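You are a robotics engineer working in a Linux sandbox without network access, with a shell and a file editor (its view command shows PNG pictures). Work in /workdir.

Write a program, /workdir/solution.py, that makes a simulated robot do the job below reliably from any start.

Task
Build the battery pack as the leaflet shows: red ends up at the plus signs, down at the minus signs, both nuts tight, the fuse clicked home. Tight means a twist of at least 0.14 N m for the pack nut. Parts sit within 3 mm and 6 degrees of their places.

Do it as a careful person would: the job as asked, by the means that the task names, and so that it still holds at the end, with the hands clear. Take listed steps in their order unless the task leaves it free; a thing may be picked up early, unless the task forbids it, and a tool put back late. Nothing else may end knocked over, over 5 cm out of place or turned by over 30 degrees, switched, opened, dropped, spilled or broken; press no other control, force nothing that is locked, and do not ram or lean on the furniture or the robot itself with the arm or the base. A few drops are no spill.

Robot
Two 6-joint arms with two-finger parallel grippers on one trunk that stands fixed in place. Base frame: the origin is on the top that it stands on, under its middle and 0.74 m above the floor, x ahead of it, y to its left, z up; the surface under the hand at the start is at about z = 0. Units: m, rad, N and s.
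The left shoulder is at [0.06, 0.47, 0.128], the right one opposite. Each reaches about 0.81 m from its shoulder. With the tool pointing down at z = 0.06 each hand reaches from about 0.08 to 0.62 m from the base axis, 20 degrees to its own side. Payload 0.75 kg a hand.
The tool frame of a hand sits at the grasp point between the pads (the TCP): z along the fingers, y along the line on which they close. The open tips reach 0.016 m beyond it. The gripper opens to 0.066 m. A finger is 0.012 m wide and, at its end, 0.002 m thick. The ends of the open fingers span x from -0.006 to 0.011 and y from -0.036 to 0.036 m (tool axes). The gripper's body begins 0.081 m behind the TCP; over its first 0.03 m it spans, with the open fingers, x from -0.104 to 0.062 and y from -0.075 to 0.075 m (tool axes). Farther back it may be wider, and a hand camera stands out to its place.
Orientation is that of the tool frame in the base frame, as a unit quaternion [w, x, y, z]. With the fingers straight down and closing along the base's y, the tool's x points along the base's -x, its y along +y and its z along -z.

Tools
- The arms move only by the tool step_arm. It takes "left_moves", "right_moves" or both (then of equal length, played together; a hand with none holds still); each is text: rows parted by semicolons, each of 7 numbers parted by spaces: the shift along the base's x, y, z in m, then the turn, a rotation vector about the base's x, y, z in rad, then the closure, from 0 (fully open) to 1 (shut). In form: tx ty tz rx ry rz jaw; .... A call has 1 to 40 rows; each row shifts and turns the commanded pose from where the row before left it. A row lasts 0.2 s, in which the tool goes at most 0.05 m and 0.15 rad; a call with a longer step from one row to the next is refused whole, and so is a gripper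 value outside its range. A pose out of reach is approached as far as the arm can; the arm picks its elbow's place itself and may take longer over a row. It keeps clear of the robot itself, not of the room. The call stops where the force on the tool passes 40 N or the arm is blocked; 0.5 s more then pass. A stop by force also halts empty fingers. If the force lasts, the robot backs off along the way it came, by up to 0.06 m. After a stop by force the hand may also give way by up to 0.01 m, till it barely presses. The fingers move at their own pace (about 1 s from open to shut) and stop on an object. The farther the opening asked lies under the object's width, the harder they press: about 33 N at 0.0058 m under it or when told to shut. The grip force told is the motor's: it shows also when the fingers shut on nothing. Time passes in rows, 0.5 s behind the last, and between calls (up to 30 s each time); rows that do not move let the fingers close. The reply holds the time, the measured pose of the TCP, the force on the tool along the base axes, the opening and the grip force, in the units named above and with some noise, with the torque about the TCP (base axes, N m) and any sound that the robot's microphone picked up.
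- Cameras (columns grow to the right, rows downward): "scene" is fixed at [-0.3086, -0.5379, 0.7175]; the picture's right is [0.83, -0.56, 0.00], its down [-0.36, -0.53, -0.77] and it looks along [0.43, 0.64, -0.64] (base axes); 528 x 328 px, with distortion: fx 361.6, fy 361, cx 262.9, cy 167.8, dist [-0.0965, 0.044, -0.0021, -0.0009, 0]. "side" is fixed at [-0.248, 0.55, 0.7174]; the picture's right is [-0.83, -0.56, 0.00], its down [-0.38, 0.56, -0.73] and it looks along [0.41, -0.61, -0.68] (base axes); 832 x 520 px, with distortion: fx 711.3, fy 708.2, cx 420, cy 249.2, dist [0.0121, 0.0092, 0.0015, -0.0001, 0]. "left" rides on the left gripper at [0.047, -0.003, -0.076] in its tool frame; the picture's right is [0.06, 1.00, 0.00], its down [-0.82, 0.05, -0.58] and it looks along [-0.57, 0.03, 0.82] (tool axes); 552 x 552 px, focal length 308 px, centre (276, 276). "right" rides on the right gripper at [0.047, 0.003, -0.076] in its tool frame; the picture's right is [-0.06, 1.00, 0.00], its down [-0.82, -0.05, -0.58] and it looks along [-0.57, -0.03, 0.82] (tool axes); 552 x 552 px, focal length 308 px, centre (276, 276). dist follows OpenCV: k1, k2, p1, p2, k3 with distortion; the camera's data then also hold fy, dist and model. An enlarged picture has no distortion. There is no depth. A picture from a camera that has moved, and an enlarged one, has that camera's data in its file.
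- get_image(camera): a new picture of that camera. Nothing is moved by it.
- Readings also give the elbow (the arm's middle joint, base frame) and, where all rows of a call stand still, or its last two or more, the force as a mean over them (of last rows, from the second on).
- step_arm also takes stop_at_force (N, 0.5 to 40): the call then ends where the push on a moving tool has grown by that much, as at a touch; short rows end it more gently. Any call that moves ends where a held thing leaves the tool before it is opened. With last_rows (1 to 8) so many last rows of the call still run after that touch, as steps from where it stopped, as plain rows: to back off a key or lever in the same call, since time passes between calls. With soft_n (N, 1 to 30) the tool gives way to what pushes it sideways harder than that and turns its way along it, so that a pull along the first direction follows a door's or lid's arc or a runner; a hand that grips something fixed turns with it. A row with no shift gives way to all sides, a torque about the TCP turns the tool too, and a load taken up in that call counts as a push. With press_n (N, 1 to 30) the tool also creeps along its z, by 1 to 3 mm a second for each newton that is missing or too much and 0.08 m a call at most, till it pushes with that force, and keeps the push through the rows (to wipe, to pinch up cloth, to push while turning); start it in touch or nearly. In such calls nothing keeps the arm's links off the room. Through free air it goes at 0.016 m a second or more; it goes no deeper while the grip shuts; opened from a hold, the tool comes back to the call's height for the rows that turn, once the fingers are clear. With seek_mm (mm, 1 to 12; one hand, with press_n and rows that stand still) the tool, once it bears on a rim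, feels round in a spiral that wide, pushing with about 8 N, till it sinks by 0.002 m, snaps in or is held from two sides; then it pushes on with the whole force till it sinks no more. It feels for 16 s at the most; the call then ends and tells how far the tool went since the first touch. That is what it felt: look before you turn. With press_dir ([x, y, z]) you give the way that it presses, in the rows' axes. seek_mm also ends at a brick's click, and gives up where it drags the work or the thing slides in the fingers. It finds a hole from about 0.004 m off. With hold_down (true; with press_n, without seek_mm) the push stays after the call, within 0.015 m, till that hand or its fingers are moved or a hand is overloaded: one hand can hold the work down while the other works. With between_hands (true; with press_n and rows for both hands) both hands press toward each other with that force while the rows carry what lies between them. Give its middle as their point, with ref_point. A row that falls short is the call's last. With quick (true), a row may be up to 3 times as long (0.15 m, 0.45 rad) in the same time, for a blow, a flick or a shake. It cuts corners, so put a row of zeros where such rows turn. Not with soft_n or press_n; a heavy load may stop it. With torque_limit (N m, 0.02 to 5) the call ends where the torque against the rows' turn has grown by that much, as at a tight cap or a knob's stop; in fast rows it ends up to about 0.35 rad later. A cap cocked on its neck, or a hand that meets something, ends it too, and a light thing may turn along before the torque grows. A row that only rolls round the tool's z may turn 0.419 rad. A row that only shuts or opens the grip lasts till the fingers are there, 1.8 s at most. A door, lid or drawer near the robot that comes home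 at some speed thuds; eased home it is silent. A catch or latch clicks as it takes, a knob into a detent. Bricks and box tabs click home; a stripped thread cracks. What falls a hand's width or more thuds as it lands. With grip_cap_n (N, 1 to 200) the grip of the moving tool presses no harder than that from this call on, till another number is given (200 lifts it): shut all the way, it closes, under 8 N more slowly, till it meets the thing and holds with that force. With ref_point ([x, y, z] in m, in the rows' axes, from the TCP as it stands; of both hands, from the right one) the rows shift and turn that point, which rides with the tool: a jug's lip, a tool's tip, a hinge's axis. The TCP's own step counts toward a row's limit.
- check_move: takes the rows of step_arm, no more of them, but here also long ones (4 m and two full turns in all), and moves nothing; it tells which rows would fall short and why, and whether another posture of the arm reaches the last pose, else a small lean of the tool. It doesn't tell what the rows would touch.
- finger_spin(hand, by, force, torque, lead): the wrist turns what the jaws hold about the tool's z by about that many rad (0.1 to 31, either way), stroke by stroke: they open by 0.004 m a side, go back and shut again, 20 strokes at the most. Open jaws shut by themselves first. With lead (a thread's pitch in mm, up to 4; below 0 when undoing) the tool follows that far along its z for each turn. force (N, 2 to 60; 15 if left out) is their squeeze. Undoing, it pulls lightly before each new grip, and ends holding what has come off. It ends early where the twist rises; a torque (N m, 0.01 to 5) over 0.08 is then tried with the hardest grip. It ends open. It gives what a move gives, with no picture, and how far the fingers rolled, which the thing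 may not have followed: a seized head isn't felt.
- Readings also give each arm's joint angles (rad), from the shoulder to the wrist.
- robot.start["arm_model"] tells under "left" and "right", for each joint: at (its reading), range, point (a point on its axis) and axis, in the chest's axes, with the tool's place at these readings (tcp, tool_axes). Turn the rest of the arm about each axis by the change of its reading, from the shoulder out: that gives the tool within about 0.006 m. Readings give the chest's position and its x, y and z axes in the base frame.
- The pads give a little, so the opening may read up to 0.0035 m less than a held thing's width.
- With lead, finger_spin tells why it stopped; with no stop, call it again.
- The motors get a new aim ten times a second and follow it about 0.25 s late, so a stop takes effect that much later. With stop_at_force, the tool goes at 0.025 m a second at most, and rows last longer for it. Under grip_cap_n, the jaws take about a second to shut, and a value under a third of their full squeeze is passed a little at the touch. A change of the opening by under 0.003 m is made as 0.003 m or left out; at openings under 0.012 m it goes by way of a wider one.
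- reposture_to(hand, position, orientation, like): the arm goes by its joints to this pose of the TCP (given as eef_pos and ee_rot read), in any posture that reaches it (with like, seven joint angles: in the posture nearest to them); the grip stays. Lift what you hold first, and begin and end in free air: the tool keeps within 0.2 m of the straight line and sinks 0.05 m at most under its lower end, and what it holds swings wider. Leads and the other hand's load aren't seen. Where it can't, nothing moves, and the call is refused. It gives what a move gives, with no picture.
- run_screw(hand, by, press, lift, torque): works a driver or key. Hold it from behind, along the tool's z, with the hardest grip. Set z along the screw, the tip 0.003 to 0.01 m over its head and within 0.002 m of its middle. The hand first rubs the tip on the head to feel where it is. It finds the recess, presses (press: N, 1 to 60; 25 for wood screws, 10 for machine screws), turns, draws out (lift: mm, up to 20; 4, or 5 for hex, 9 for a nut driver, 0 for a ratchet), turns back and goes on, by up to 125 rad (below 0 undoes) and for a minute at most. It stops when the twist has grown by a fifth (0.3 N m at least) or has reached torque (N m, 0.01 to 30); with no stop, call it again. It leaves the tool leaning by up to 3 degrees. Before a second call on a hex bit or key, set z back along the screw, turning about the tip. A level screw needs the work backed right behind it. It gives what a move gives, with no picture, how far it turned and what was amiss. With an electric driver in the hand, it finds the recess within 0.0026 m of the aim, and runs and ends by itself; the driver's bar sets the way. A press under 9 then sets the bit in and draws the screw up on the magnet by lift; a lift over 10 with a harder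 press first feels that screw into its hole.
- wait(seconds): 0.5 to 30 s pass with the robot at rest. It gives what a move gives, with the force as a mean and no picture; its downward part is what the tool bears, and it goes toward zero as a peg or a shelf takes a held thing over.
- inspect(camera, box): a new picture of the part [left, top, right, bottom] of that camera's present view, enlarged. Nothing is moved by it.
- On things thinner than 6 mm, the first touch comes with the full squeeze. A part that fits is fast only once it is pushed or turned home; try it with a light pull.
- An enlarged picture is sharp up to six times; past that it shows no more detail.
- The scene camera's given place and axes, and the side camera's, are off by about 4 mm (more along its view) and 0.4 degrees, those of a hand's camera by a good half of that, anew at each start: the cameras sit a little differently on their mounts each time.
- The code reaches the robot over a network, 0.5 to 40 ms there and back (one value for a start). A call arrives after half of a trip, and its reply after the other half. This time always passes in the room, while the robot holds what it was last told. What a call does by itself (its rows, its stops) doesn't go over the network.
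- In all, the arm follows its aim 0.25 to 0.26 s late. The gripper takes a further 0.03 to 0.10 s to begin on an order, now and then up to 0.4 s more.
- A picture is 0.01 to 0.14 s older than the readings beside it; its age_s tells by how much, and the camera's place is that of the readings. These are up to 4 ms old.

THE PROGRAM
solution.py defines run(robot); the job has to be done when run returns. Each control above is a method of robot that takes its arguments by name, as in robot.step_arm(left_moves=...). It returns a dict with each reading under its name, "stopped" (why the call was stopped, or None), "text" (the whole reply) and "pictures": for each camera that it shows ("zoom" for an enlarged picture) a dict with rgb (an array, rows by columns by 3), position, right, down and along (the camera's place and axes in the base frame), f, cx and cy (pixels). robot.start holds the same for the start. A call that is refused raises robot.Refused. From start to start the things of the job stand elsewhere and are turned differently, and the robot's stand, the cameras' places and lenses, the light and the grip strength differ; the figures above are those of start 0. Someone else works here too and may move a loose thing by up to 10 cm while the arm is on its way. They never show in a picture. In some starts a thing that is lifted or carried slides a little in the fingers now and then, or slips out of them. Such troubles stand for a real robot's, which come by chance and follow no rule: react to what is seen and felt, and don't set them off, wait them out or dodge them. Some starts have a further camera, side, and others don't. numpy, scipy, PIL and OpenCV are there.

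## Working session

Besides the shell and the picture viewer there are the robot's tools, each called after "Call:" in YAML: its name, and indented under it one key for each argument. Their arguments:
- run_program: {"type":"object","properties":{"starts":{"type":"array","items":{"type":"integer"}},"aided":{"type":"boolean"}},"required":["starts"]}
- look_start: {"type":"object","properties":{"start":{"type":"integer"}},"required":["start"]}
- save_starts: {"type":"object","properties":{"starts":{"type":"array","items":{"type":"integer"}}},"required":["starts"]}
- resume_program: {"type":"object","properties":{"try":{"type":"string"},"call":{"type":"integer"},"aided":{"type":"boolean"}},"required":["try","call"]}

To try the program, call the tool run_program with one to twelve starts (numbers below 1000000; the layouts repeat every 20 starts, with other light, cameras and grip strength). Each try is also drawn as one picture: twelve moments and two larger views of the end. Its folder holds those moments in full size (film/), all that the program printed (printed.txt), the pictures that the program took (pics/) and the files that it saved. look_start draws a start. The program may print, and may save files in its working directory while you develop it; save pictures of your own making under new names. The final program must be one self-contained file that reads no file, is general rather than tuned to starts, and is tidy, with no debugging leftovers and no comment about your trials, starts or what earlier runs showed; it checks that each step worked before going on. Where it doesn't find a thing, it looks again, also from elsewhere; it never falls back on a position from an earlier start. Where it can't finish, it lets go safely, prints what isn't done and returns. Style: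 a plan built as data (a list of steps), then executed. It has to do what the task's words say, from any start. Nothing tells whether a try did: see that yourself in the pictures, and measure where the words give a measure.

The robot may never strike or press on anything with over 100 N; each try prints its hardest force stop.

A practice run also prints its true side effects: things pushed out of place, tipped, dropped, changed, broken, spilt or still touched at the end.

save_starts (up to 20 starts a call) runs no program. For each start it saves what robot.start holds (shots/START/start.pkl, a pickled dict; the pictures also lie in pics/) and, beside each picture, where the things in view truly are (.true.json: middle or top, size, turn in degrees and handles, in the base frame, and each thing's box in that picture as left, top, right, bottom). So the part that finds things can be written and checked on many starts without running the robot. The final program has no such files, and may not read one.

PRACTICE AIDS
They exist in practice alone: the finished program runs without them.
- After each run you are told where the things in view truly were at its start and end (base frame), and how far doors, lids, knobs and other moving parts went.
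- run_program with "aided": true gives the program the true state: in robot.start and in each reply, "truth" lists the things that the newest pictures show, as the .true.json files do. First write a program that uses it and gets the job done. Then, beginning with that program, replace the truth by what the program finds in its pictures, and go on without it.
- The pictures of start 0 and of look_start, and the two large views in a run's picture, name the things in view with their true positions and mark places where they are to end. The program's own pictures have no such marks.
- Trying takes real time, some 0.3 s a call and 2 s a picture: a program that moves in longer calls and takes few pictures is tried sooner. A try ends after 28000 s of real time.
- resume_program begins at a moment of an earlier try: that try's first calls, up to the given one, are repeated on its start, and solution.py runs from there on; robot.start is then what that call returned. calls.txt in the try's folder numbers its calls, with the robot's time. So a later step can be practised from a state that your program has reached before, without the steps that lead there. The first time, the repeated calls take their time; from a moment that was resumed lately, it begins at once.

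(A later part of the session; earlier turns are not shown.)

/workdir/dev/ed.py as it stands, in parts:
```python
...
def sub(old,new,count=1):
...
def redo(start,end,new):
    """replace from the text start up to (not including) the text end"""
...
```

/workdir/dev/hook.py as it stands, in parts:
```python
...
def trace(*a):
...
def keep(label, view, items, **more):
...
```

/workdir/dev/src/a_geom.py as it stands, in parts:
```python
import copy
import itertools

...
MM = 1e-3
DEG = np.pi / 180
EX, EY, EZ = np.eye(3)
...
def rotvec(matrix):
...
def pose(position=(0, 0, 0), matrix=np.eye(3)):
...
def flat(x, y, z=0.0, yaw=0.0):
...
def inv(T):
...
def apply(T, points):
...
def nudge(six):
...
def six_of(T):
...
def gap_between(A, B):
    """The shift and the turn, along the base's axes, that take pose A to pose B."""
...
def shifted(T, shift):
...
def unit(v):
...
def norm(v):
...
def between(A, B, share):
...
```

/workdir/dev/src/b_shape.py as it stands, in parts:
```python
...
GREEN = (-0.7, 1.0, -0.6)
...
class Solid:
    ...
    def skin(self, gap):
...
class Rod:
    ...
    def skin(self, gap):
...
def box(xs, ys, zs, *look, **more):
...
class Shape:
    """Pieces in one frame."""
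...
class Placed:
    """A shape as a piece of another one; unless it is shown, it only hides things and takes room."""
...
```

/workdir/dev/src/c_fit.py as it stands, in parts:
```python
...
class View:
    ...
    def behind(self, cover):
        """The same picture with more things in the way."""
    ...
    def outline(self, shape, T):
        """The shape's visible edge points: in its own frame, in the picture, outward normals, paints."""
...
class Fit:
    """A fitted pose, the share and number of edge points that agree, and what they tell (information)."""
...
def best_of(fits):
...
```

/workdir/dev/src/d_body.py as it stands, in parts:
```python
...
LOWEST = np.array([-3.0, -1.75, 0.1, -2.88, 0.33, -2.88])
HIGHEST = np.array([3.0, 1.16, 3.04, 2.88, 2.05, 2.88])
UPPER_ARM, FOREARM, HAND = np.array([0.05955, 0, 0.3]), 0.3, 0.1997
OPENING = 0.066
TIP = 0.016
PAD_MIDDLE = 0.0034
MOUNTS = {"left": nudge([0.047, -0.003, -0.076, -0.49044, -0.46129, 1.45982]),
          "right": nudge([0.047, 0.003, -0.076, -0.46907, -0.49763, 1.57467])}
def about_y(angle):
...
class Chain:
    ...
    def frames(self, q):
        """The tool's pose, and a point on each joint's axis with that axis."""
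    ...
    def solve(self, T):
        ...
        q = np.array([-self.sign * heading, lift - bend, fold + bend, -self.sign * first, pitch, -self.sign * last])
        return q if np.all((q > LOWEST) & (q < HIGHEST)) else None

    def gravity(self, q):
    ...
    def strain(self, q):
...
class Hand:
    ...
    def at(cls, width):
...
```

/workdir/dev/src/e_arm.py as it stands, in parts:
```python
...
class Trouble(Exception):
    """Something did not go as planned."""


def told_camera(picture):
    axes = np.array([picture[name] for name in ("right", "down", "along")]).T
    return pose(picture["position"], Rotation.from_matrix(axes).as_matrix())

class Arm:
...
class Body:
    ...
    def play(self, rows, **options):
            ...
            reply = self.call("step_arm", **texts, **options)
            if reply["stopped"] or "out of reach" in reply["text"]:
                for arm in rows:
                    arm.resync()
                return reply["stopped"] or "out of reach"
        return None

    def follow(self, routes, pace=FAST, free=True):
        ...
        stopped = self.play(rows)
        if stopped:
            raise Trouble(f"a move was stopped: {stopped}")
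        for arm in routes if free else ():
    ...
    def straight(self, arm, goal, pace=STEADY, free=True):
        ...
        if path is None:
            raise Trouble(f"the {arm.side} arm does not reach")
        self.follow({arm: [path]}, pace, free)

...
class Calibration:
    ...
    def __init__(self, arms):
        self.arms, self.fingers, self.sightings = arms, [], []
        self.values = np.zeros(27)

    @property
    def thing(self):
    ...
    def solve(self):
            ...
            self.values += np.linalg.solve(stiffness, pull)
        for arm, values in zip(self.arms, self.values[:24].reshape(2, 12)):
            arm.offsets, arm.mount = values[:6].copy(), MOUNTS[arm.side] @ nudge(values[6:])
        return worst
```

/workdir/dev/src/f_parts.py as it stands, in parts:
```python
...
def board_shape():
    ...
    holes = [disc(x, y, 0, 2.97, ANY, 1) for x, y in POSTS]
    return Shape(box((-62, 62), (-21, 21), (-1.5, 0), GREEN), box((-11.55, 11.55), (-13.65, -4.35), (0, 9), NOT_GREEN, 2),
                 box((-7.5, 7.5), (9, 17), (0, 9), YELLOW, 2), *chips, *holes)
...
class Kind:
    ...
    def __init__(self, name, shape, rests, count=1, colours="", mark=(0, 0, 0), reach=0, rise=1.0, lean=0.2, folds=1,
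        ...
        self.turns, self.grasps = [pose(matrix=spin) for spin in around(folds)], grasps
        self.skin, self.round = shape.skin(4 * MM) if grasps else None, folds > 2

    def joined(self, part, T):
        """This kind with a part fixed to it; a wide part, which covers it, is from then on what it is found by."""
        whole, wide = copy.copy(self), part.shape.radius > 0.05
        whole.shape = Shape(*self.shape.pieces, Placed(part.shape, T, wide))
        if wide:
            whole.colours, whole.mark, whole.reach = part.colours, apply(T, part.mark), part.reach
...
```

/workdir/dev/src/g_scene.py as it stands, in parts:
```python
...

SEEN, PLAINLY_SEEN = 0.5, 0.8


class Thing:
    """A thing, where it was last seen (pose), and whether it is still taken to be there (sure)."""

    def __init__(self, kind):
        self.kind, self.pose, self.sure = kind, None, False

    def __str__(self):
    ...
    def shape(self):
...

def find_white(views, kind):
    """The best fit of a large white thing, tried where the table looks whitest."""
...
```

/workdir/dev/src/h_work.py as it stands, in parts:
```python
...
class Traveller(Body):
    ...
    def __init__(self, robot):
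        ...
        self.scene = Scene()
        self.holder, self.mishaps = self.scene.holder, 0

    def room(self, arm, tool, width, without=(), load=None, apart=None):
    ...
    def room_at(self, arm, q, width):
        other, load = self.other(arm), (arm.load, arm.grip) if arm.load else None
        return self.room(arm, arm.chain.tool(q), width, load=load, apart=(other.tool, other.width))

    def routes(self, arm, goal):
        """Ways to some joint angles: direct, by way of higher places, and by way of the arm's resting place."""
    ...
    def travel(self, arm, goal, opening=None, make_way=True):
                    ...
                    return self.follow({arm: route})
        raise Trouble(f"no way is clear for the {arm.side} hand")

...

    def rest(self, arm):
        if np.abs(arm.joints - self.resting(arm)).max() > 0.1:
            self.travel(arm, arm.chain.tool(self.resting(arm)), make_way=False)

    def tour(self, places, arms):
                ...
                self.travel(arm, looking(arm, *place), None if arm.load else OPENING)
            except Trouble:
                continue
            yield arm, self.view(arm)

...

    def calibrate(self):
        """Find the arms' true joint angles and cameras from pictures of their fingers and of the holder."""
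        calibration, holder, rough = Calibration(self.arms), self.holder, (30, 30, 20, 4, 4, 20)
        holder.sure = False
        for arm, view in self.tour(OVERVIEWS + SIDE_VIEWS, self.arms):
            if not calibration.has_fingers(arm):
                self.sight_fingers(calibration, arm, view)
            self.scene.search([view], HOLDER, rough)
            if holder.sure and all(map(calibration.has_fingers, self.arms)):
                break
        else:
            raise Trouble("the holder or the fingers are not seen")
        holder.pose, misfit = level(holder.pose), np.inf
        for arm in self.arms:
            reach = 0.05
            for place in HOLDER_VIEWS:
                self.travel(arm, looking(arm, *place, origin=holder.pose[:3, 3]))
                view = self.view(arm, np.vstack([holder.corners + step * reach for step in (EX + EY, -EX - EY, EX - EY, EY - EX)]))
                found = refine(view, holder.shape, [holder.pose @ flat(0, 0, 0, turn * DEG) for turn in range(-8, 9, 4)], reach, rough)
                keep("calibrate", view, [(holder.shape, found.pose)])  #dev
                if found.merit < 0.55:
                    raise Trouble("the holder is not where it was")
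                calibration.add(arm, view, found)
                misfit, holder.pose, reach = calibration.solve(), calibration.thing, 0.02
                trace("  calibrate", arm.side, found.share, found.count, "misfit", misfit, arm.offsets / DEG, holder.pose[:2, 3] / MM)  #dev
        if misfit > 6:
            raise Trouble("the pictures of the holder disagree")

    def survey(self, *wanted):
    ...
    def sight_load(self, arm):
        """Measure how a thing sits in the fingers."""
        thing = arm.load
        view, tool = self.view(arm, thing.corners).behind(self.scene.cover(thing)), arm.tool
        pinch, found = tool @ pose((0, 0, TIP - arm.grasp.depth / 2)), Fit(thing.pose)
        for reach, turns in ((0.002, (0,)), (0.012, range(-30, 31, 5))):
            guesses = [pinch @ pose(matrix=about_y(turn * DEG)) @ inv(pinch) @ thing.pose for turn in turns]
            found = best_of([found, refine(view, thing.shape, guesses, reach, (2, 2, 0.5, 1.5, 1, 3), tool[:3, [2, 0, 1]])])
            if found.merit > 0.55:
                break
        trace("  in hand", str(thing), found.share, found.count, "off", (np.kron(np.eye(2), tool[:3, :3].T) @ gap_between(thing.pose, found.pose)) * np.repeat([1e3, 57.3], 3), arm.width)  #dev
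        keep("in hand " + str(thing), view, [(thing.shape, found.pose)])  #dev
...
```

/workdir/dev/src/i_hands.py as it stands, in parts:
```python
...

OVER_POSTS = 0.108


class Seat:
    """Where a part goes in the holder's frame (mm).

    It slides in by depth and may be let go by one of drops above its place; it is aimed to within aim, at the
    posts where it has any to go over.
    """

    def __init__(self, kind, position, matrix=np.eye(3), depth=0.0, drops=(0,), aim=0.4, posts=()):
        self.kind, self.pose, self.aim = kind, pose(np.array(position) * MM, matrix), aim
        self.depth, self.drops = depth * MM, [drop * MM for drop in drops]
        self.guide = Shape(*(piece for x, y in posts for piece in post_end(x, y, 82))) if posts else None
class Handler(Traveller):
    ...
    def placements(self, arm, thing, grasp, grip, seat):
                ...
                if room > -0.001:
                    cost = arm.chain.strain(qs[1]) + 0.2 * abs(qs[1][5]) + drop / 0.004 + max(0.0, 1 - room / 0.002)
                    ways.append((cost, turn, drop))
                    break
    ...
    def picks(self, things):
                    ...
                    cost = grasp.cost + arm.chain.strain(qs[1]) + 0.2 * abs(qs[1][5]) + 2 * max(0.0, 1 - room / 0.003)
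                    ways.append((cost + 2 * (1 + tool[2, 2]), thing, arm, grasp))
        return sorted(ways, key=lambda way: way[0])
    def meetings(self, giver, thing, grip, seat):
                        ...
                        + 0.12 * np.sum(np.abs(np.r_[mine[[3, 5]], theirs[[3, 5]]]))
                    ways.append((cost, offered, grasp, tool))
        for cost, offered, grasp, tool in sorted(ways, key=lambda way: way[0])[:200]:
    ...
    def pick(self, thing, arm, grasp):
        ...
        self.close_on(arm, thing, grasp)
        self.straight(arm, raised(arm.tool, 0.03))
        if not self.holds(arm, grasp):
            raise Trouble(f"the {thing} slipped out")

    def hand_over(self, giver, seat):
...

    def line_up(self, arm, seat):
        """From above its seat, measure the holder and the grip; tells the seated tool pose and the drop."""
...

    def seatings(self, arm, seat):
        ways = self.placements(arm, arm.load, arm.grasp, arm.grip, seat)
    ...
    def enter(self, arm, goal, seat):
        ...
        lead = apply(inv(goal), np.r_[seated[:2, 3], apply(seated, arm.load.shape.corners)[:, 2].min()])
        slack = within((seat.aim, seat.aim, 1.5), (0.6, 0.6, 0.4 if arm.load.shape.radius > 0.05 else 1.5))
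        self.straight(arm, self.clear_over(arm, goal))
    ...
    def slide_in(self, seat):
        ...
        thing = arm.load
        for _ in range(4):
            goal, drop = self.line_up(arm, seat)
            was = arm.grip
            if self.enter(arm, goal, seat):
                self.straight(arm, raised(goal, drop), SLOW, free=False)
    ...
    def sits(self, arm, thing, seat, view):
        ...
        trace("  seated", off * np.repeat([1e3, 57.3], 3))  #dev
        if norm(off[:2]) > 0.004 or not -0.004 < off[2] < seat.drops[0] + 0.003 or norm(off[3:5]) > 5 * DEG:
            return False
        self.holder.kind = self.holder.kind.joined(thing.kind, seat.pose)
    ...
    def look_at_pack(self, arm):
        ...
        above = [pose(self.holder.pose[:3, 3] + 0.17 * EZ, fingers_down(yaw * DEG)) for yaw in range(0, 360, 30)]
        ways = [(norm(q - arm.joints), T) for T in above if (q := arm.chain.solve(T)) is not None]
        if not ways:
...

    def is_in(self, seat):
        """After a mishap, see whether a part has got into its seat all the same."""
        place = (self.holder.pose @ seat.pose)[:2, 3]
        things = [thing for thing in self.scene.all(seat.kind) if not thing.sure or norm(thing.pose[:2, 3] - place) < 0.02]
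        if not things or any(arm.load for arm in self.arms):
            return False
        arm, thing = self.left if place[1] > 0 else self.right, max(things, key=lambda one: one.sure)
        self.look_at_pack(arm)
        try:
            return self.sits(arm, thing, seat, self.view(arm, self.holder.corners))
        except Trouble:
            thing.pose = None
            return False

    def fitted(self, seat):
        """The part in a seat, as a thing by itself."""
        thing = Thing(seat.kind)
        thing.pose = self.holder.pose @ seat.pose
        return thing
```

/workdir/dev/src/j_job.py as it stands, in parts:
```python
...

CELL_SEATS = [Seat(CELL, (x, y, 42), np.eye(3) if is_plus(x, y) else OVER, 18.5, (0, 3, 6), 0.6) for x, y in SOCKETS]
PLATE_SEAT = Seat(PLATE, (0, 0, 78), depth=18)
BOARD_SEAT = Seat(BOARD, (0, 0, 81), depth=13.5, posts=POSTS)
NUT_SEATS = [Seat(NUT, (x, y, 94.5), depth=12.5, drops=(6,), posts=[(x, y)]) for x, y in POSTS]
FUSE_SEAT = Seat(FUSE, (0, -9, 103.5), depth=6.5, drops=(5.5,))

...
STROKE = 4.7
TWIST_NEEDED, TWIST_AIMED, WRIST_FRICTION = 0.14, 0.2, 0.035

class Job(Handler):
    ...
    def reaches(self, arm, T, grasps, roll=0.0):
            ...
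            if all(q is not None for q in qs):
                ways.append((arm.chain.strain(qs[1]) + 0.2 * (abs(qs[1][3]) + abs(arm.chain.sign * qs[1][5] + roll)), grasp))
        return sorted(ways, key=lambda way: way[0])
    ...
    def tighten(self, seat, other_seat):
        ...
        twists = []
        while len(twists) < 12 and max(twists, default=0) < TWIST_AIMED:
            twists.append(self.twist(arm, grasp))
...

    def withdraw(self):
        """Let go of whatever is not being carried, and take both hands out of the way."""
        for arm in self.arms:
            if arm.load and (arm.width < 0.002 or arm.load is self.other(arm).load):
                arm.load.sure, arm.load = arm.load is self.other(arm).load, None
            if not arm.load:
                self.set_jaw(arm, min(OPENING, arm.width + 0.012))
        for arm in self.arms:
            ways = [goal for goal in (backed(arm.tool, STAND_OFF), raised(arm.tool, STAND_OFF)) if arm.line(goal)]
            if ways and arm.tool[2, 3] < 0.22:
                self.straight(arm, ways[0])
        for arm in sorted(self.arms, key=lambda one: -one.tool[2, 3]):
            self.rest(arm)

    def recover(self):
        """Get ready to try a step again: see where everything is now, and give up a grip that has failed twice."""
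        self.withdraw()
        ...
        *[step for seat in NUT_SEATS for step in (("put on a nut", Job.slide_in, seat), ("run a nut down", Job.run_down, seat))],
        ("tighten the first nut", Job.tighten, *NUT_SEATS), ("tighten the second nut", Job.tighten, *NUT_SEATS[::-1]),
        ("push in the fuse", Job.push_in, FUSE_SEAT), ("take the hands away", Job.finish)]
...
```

```bash
cd /workdir/dev; cat ed.py; cat src/a_geom.py | head -30; cat > p7.py <<'E'
from ed import *
# --- body
sub('''        return q if np.all((q > LOWEST) & (q < HIGHEST)) else None
''','''        return q if np.all((q > LOWEST) & (q < HIGHEST)) and (wrist[0] > 0.08 or self.clears_trunk(q)) else None

    def clears_trunk(self, q):
        """Tells if the forearm keeps its distance from the robot's own leaning trunk."""
        forearm = np.linspace(*self.frames(q)[1][2:4], 12)
        return np.linalg.norm(np.cross(forearm - TRUNK_FOOT, TRUNK_WAY), axis=1).min() > 0.115
''')
sub('''OPENING = 0.066
''','''TRUNK_FOOT, TRUNK_WAY = np.array([0, 0, 0.11]), unit(np.array([-0.3, 0, 0.39]))
OPENING = 0.066
''')
sub('''    """Something did not go as planned."""
''','''    """Something did not go as planned."""


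class Blocked(Trouble):
    """An arm has no way to where it is wanted; it has not moved."""
''')
sub('''            raise Trouble(f"the {arm.side} arm does not reach")
        self.follow({arm: [path]}, pace, free)''','''            raise Blocked(f"the {arm.side} arm does not reach")
        self.follow({arm: [path]}, pace, free)''')
sub('''            if reply["stopped"] or "out of reach" in reply["text"]:
                for arm in rows:
                    arm.resync()
                return reply["stopped"] or "out of reach"
        return None
''','''            stopped = reply["stopped"] or "out of reach" * ("out of reach" in reply["text"])
            for arm in rows if stopped else ():
                arm.resync()
            for arm in self.arms:
                if arm.load and (arm.width < 0.0015 or arm in rows and "left the tool" in stopped):
                    self.lose(arm)
            if stopped:
                return stopped
        return None

    def lose(self, arm):
        thing, arm.load = arm.load, None
        thing.sure = self.other(arm).load is thing
        thing.fallen = not thing.sure
        raise Trouble(f"the {thing} slipped out of the fingers")
''')
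sub('''    """A thing, where it was last seen (pose), and whether it is still taken to be there (sure)."""

    def __init__(self, kind):
        self.kind, self.pose, self.sure = kind, None, False
''','''    """A thing, where it was last seen (pose), whether it is still taken to be there (sure), and if it has fallen."""

    def __init__(self, kind):
        self.kind, self.pose, self.sure, self.fallen = kind, None, False, False
''')
# --- travelling
sub('''        self.holder, self.mishaps = self.scene.holder, 0
''','''        self.holder, self.mishaps, self.dice = self.scene.holder, 0, np.random.default_rng(0)

    def whim(self):
        """A chance cost that grows with each mishap, so that a step is not tried in the same way again and again."""
        return 0.4 * self.mishaps * self.dice.random()
''')
sub('''        other, load = self.other(arm), (arm.load, arm.grip) if arm.load else None
        return self.room(''','''        other, load = self.other(arm), (arm.load, arm.grip) if arm.load else None
        if not arm.chain.clears_trunk(q):
            return -0.01
        return self.room(''')
sub('''            raise Trouble(f"the {arm.side} arm does not reach")
        other, width''','''            raise Blocked(f"the {arm.side} arm does not reach")
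        other, width''')
sub('raise Trouble(f"no way is clear','raise Blocked(f"no way is clear')
sub('''    def rest(self, arm):
        if np.abs(arm.joints - self.resting(arm)).max() > 0.1:
            self.travel(arm, arm.chain.tool(self.resting(arm)), make_way=False)
''','''    def rest(self, arm, make_way=True):
        """Take a hand to its resting place; where the other one is in its way, that one goes first."""
        if np.abs(arm.joints - self.resting(arm)).max() > 0.1:
            try:
                self.travel(arm, arm.chain.tool(self.resting(arm)), make_way=False)
            except Blocked:
                if not make_way:
                    raise
                self.rest(self.other(arm), False)
                self.rest(arm, False)
''')
sub('''            except Trouble:
                continue
            yield arm''','''            except Blocked:
                continue
            yield arm''')
redo('    def calibrate(self):','        if misfit > 6:','''    def calibrate(self):
        """Find the arms' true joint angles and cameras from pictures of their fingers and of the holder."""
        calibration, holder, found = Calibration(self.arms), self.holder, Fit(np.eye(4))
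        for arm, view in self.tour(OVERVIEWS + SIDE_VIEWS, self.arms):
            if not calibration.has_fingers(arm):
                self.sight_fingers(calibration, arm, view)
            found = found if found.merit > 0.7 else spot_holder(view)
            if found.merit > 0.7 and all(map(calibration.has_fingers, self.arms)):
                break
        else:
            raise Trouble("the holder or the fingers are not seen")
        holder.pose, holder.sure, misfit = level(found.pose), True, np.inf
        for arm in self.arms:
            reach = 0.05
            for place in HOLDER_VIEWS:
                self.travel(arm, looking(arm, *place, origin=holder.pose[:3, 3]))
                view = self.view(arm, np.vstack([holder.corners + step * reach for step in (EX + EY, -EX - EY, EX - EY, EY - EX)]))
                found = refine(view, holder.shape, [holder.pose @ flat(0, 0, 0, turn * DEG) for turn in range(-8, 9, 4)], reach, ROUGH)
                if found.merit < 0.7:
                    view = self.view(arm)
                    found = spot_holder(view)
                keep("calibrate", view, [(holder.shape, found.pose)])  #dev
                if found.merit < 0.65:
                    raise Trouble("the holder is not where it was")
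                calibration.add(arm, view, found)
                misfit, holder.pose, reach = calibration.solve(), calibration.thing, 0.02
                trace("  calibrate", arm.side, found.share, found.count, "misfit", misfit, arm.offsets / DEG, holder.pose[:2, 3] / MM)  #dev
''')
sub('''def find_white(views, kind):''','''def spot_holder(view):
    """The best fit of the holder anywhere in a picture whose camera's pose is only roughly known."""
    return best_of(identify(view, HOLDER, pixel, ROUGH) for pixel in spots(view, HOLDER)[:4])


def find_white(views, kind):''')
sub('''SEEN, PLAINLY_SEEN = 0.5, 0.8
''','''SEEN, PLAINLY_SEEN = 0.5, 0.8
ROUGH = (30, 30, 20, 4, 4, 20)
''')
sub('''        self.values = np.zeros(27)
''','''        self.values = np.zeros(27)
        self.set_arms()
''')
sub('''        for arm, values in zip(self.arms, self.values[:24].reshape(2, 12)):
            arm.offsets, arm.mount = values[:6].copy(), MOUNTS[arm.side] @ nudge(values[6:])
        return worst''','''        self.set_arms()
        return worst

    def set_arms(self):
        for arm, values in zip(self.arms, self.values[:24].reshape(2, 12)):
            arm.offsets, arm.mount = values[:6].copy(), MOUNTS[arm.side] @ nudge(values[6:])''')
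sub('''        pinch, found = tool @ pose((0, 0, TIP - arm.grasp.depth / 2)), Fit(thing.pose)
        for reach, turns in ((0.002, (0,)), (0.012, range(-30, 31, 5))):
            guesses = [pinch @ pose(matrix=about_y(turn * DEG)) @ inv(pinch) @ thing.pose for turn in turns]
            found = best_of([found, refine(view, thing.shape, guesses, reach, (2, 2, 0.5, 1.5, 1, 3), tool[:3, [2, 0, 1]])])
            if found.merit > 0.55:
                break
''','''        pinch, spread, axes = tool @ pose((0, 0, TIP - arm.grasp.depth / 2)), (2, 2, 0.5, 1.5, 1, 3), tool[:3, [2, 0, 1]]
        found = refine(view, thing.shape, [thing.pose], 0.002, spread, axes)
        if found.merit < 0.7:
            swung = [pinch @ pose(matrix=about_y(turn * DEG)) @ inv(pinch) @ thing.pose for turn in range(-30, 31, 5)]
            slid = refine(view, thing.shape, swung, 0.012, spread, axes)
            found = slid if slid.merit > found.merit + 0.12 else found
''')
# --- hands
sub('''cost = arm.chain.strain(qs[1]) + 0.2 * abs(qs[1][5]) + drop / 0.004 + max(0.0, 1 - room / 0.002)
                    ways.append((cost, turn, drop))''','''cost = arm.chain.strain(qs[1]) + 0.2 * abs(qs[1][5]) + drop / 0.004 + max(0.0, 1 - room / 0.002)
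                    ways.append((cost + self.whim(), turn, drop))''')
sub("ways.append((cost + 2 * (1 + tool[2, 2]), thing, arm, grasp))","ways.append((cost + 2 * (1 + tool[2, 2]) + self.whim(), thing, arm, grasp))")
sub("ways.append((cost, offered, grasp, tool))","ways.append((cost + self.whim(), offered, grasp, tool))")
sub('''        self.straight(arm, raised(arm.tool, 0.03))
        if not self.holds(arm, grasp):
            raise Trouble(f"the {thing} slipped out")
''','''        self.straight(arm, raised(arm.tool, 0.03))
''')
sub('''        thing = arm.load
        self.travel(arm, raised(T @ inv(arm.grip), 0.02))
        self.straight(arm, raised(T @ inv(arm.grip), -0.002), SLOW, free=False)
''','''        thing, tool = arm.load, T @ inv(arm.grip)
        self.travel(arm, raised(tool, 0.02))
        lowest = apply(tool, Hand.at(arm.grasp.opening).skin)[:, 2].min()
        self.straight(arm, raised(tool, max(-0.001, 0.004 - lowest)), SLOW, free=False)
''')
redo('    def line_up(self, arm, seat):','    def seatings(self, arm, seat):','''    def lookouts(self, arm, seat, over):
        """Tool poses on either side of a place over a seat, from which the holder shows past the load."""
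        thing, holder = arm.load, self.holder
        for side in sorted((1, -1), key=lambda side: -side * over[:2, 1] @ (arm.tool - over)[:2, 3]):
            ways = []
            for x, y in itertools.product((0, 0.025, -0.025, -0.05), (0.015, 0.03, 0.045, 0.07, 0.1)):
                tool = shifted(over, unit(over[:3, 0] * (1, 1, 0)) * x + unit(over[:3, 1] * (1, 1, 0)) * side * y)
                if arm.chain.solve(tool) is not None and self.room(arm, tool, arm.width, load=(thing, arm.grip)) > TRAVEL_ROOM:
                    view = arm.outlook(tool, [(thing.shape, tool @ arm.grip), (holder.shape, holder.pose)])
                    edges = [len(view.outline(shape, holder.pose)[0]) for shape in (holder.shape, seat.guide) if shape]
                    slant = norm((view.camera - holder.pose @ seat.pose)[:2, 3])
                    ways.append((np.sum(np.log1p(edges)) - 6 * (norm((x, y)) + slant) + 0.3 * self.dice.random(), tool))
            if ways:
                yield max(ways, key=lambda way: way[0])[1]

    def sight_seat(self, arm, seat):
        """Measure the holder, and then the posts that a part has to go over; tells the holder's pose to aim by."""
        holder = self.holder
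        self.sight(arm, holder)
        if not seat.guide:
            return holder.pose
        view = self.view(arm, apply(holder.pose, seat.guide.corners)).behind(self.scene.cover(holder))
        found = refine(view, seat.guide, [holder.pose], 0.002, (1, 1, 0.1, 0.05, 0.05, 0.3 if seat.kind.wide else 0.05))
        trace("  guide", found.share, found.count, six_of(inv(holder.pose) @ found.pose) * np.repeat([1e3, 57.3], 3))  #dev
        keep("guide", view, [(seat.guide, found.pose)])  #dev
        return found.pose if found.merit > SEEN else holder.pose

    def line_up(self, arm, seat):
        """From either side of its seat, measure the holder and the grip; tells the seated tool pose and the drop."""
        _, turn, _ = self.seatings(arm, seat)[0]
        over, base = self.clear_over(arm, self.holder.pose @ seat.pose @ turn @ inv(arm.grip)), None
        for tool in list(self.lookouts(arm, seat, over)) or [over]:
            self.travel(arm, tool)
            self.sight_load(arm)
            seen = self.sight_seat(arm, seat)
            if base is not None: trace("  views differ", (gap_between(base @ seat.pose, seen @ seat.pose)) * np.repeat([1e3, 57.3], 3))  #dev
            base = seen if base is None or norm(gap_between(base, seen)[:3]) > 0.005 else between(base, seen, 0.5)
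        _, turn, drop = min(self.seatings(arm, seat), key=lambda way: way[0] + 5 * norm(rotvec((way[1] @ inv(turn))[:3, :3])))
        return base @ seat.pose @ turn @ inv(arm.grip), drop

''')
sub("0.4 if arm.load.shape.radius > 0.05 else 1.5","0.4 if arm.load.kind.wide else 1.5")
sub('''        self.skin, self.round = shape.skin(4 * MM) if grasps else None, folds > 2
''','''        self.skin, self.round, self.wide = shape.skin(4 * MM) if grasps else None, folds > 2, shape.radius > 0.05
''')
sub('''        whole, wide = copy.copy(self), part.shape.radius > 0.05
        whole.shape = Shape(*self.shape.pieces, Placed(part.shape, T, wide))
        if wide:''','''        whole = copy.copy(self)
        whole.shape = Shape(*self.shape.pieces, Placed(part.shape, T, part.wide))
        if part.wide:''')
sub('''        for _ in range(4):
            goal, drop = self.line_up(arm, seat)
            was = arm.grip
''','''        for aside in PROBES:
            goal, drop = self.line_up(arm, seat)
            goal, was = goal @ pose(aside), arm.grip
''')
sub('''OVER_POSTS = 0.108
''','''OVER_POSTS = 0.108
# Where a part is tried, from the place that is seen, while it does not go in (tool axes).
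PROBES = np.array([(0, 0, 0), (0, 0, 0), (0.9, 0, 0), (-0.9, 0, 0), (0, 0.9, 0), (0, -0.9, 0)]) * MM
''')
sub('''    It slides in by depth and may be let go by one of drops above its place; it is aimed to within aim, at the
    posts where it has any to go over.
    """

    def __init__(self, kind, position, matrix=np.eye(3), depth=0.0, drops=(0,), aim=0.4, posts=()):
        self.kind, self.pose, self.aim = kind, pose(np.array(position) * MM, matrix), aim
''','''    It slides in by depth and may be let go by one of drops above its place; it is aimed to within aim, at the
    posts where it has any to go over. Seen within leeway of its height, it sits.
    """

    def __init__(self, kind, position, matrix=np.eye(3), depth=0.0, drops=(0,), aim=0.4, posts=(), leeway=3.0):
        self.kind, self.pose, self.aim, self.leeway = kind, pose(np.array(position) * MM, matrix), aim, leeway * MM
''')
sub('''        if norm(off[:2]) > 0.004 or not -0.004 < off[2] < seat.drops[0] + 0.003 or norm(off[3:5]) > 5 * DEG:
''','''        if norm(off[:2]) > 0.003 + 0.6 * abs(off[2]) or not -seat.leeway < off[2] < seat.drops[0] + seat.leeway \\
                or norm(off[3:5]) > 6 * DEG:
''')
redo('    def is_in(self, seat):','    def fitted(self, seat):','''    def is_in(self, seat):
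        """After a mishap, see whether a part has got into its seat all the same."""
        if any(arm.load for arm in self.arms):
            return False
        place, things = (self.holder.pose @ seat.pose)[:3, 3], self.scene.all(seat.kind)
        arm = self.left if place[1] > 0 else self.right
        thing = min(things, key=lambda one: one.sure and norm(one.pose[:3, 3] - place))
        self.look_at_pack(arm)
        last, doubtful = (thing.pose, thing.sure), thing.sure and norm(thing.pose[:3, 3] - place) > 0.02
        with contextlib.suppress(Trouble):
            if self.sits(arm, thing, seat, self.view(arm, self.holder.corners)):
                for other in things if doubtful else ():
                    other.sure = False
                return True
        thing.pose, thing.sure = last
        return False

''')
sub("ways = [(norm(q - arm.joints), T) for T in above","ways = [(norm(q - arm.joints) + 3 * self.whim(), T) for T in above")
sub("import copy\n","import contextlib\nimport copy\n")
# --- parts and job
sub("box((-62, 62), (-21, 21), (-1.5, 0), GREEN)","box((-62, 62), (-21, 21), (-3.2, 0), GREEN)")
sub("18.5, (0, 3, 6), 0.6)","18.5, (0, 3, 6), 0.6, leeway=8)")
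sub("Seat(PLATE, (0, 0, 78), depth=18)","Seat(PLATE, (0, 0, 78.3), depth=17.7, posts=POSTS)")
sub("Seat(BOARD, (0, 0, 81), depth=13.5","Seat(BOARD, (0, 0, 82), depth=14")
sub("(x, y, 94.5), depth=12.5, drops=(6,)","(x, y, 95), depth=12, drops=(5.5,)")
sub("(0, -9, 103.5), depth=6.5, drops=(5.5,)","(0, -9, 104), depth=6.5, drops=(5.5,)")
sub("arm.chain.sign * qs[1][5] + roll)), grasp))","arm.chain.sign * qs[1][5] + roll)) + self.whim(), grasp))")
sub("while len(twists) < 12 and max(twists, default=0) < TWIST_AIMED:","while len(twists) < 12 and max(twists, default=0) < TWIST_AIMED and sum(t > TWIST_AMPLE for t in twists) < 3:")
sub("TWIST_NEEDED, TWIST_AIMED, WRIST_FRICTION = 0.14, 0.2, 0.035","TWIST_NEEDED, TWIST_AMPLE, TWIST_AIMED, WRIST_FRICTION = 0.14, 0.175, 0.2, 0.035")
sub('''("tighten the first nut", Job.tighten, *NUT_SEATS), ("tighten the second nut", Job.tighten, *NUT_SEATS[::-1]),''','''("tighten the second nut", Job.tighten, *NUT_SEATS[::-1]), ("tighten the first nut", Job.tighten, *NUT_SEATS),''')
redo('    def withdraw(self):','    def recover(self):','''    def withdraw(self):
        """Let go of whatever is not being carried, and take both hands out of the way."""
        for arm in self.arms:
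            if arm.load is self.other(arm).load:
                arm.load = None
            if not arm.load:
                self.set_jaw(arm, min(OPENING, arm.width + 0.012))
        for arm in self.arms:
            ways = [backed(arm.tool, STAND_OFF), raised(arm.tool, STAND_OFF), shifted(arm.tool, STAND_OFF * (EX + EZ))]
            for goal in ways if arm.tool[2, 3] < 0.22 else ():
                with contextlib.suppress(Blocked):
                    self.straight(arm, goal)
                    break
        self.finish()

''')
sub('''        if stopped:
            raise Trouble(f"a move was stopped: {stopped}")''','''        if stopped:
            raise (Blocked if stopped == "out of reach" else Trouble)(f"a move was stopped: {stopped}")''')
sub("An arm has no way to where it is wanted; it has not moved.","An arm has no way to where it is wanted.")
E
python p7.py && python build.py
```

```text
import glob
def sub(old,new,count=1):
    hits=[f for f in sorted(glob.glob('/workdir/dev/src/*.py'))+['/workdir/dev/hook.py'] if old in open(f).read()]
    assert len(hits)==1,(hits,old[:60]); s=open(hits[0]).read(); assert count==0 or s.count(old)==count,(s.count(old),old[:60]); open(hits[0],'w').write(s.replace(old,new))
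def redo(start,end,new):
    """replace from the text start up to (not including) the text end"""
    hits=[f for f in sorted(glob.glob('/workdir/dev/src/*.py')) if start in open(f).read()]
    assert len(hits)==1,(hits,start); s=open(hits[0]).read(); assert s.count(start)==1,start; i=s.index(start); j=s.index(end,i+len(start)) if end else len(s); open(hits[0],'w').write(s[:i]+new+s[j:])
import copy
import itertools

import cv2
import numpy as np
from scipy.spatial import ConvexHull
from scipy.spatial.transform import Rotation

MM = 1e-3
DEG = np.pi / 180
EX, EY, EZ = np.eye(3)


# ---------------------------------------------------------------- geometry

def rot(vector):
    return cv2.Rodrigues(np.array(vector, float))[0]


def rotvec(matrix):
    return Rotation.from_matrix(matrix).as_rotvec()


def pose(position=(0, 0, 0), matrix=np.eye(3)):
    T = np.eye(4)
    T[:3, :3], T[:3, 3] = matrix, position
    return T


def flat(x, y, z=0.0, yaw=0.0):
2140 lines
```

```bash
cd /workdir; ls; ls dev dev/src; wc -l dev/src/* solution.py; ls runs | tail -15
```

```text
dev
pics
runs
shots
solution.py
start0
dev:
board_obs.pkl
build.py
calls.py
dv.py
e1.py
e2.py
e3.py
e4.py
e5.py
e6.py
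e7.py
ed.py
grav.txt
hook.py
kin.py
lag.pkl
lib0.py
lib1.py
m_scene0.jpg
m_scene1.jpg
m_side0.jpg
m_side1.jpg
mont.py
p1.py
p2.py
p3.py
p4.py
p5.py
p6.py
p7.py
r1.pkl
r34.pkl
r4.pkl
r7.pkl
rel.py
show.py
src
src_v1
st.py
t.png
t1.py
t10.py
t11.py
t12.py
t13.py
t14.py
t15.py
t16.py
t17.py
t18.py
t19.py
t2.png
t2.py
t20.py
t21.py
t22.py
t23.py
t24.py
t25.py
t26.py
t27.py
t28.py
t3.png
t3.py
t30.py
t31.py
t32.py
t33.py
t34.py
t35.py
t36.py
t37.py
t38.py
t4.py
t40.py
t41.py
t42.py
t43.py
t44.py
t45.py
t46.py
t47.py
t48.py
t5.py
t6.py
t7.py
t8.py
t9.py
tile.py
tr.py
tri.py
v.py
x_a.py
x_b.py
x_nut.py
x_step.py

dev/src:
a_geom.py
b_shape.py
c_fit.py
d_body.py
e_arm.py
f_parts.py
g_scene.py
h_work.py
i_hands.py
j_job.py
   112 dev/src/a_geom.py
   222 dev/src/b_shape.py
   157 dev/src/c_fit.py
   125 dev/src/d_body.py
   343 dev/src/e_arm.py
   148 dev/src/f_parts.py
   157 dev/src/g_scene.py
   218 dev/src/h_work.py
   353 dev/src/i_hands.py
   223 dev/src/j_job.py
  2140 solution.py
  4198 total
021_start2
022_start2
023_start2
024_start2
025_start2
026_start0
026_start1
026_start10
026_start15
026_start3
026_start4
026_start5
026_start6
026_start7
026_start9
```

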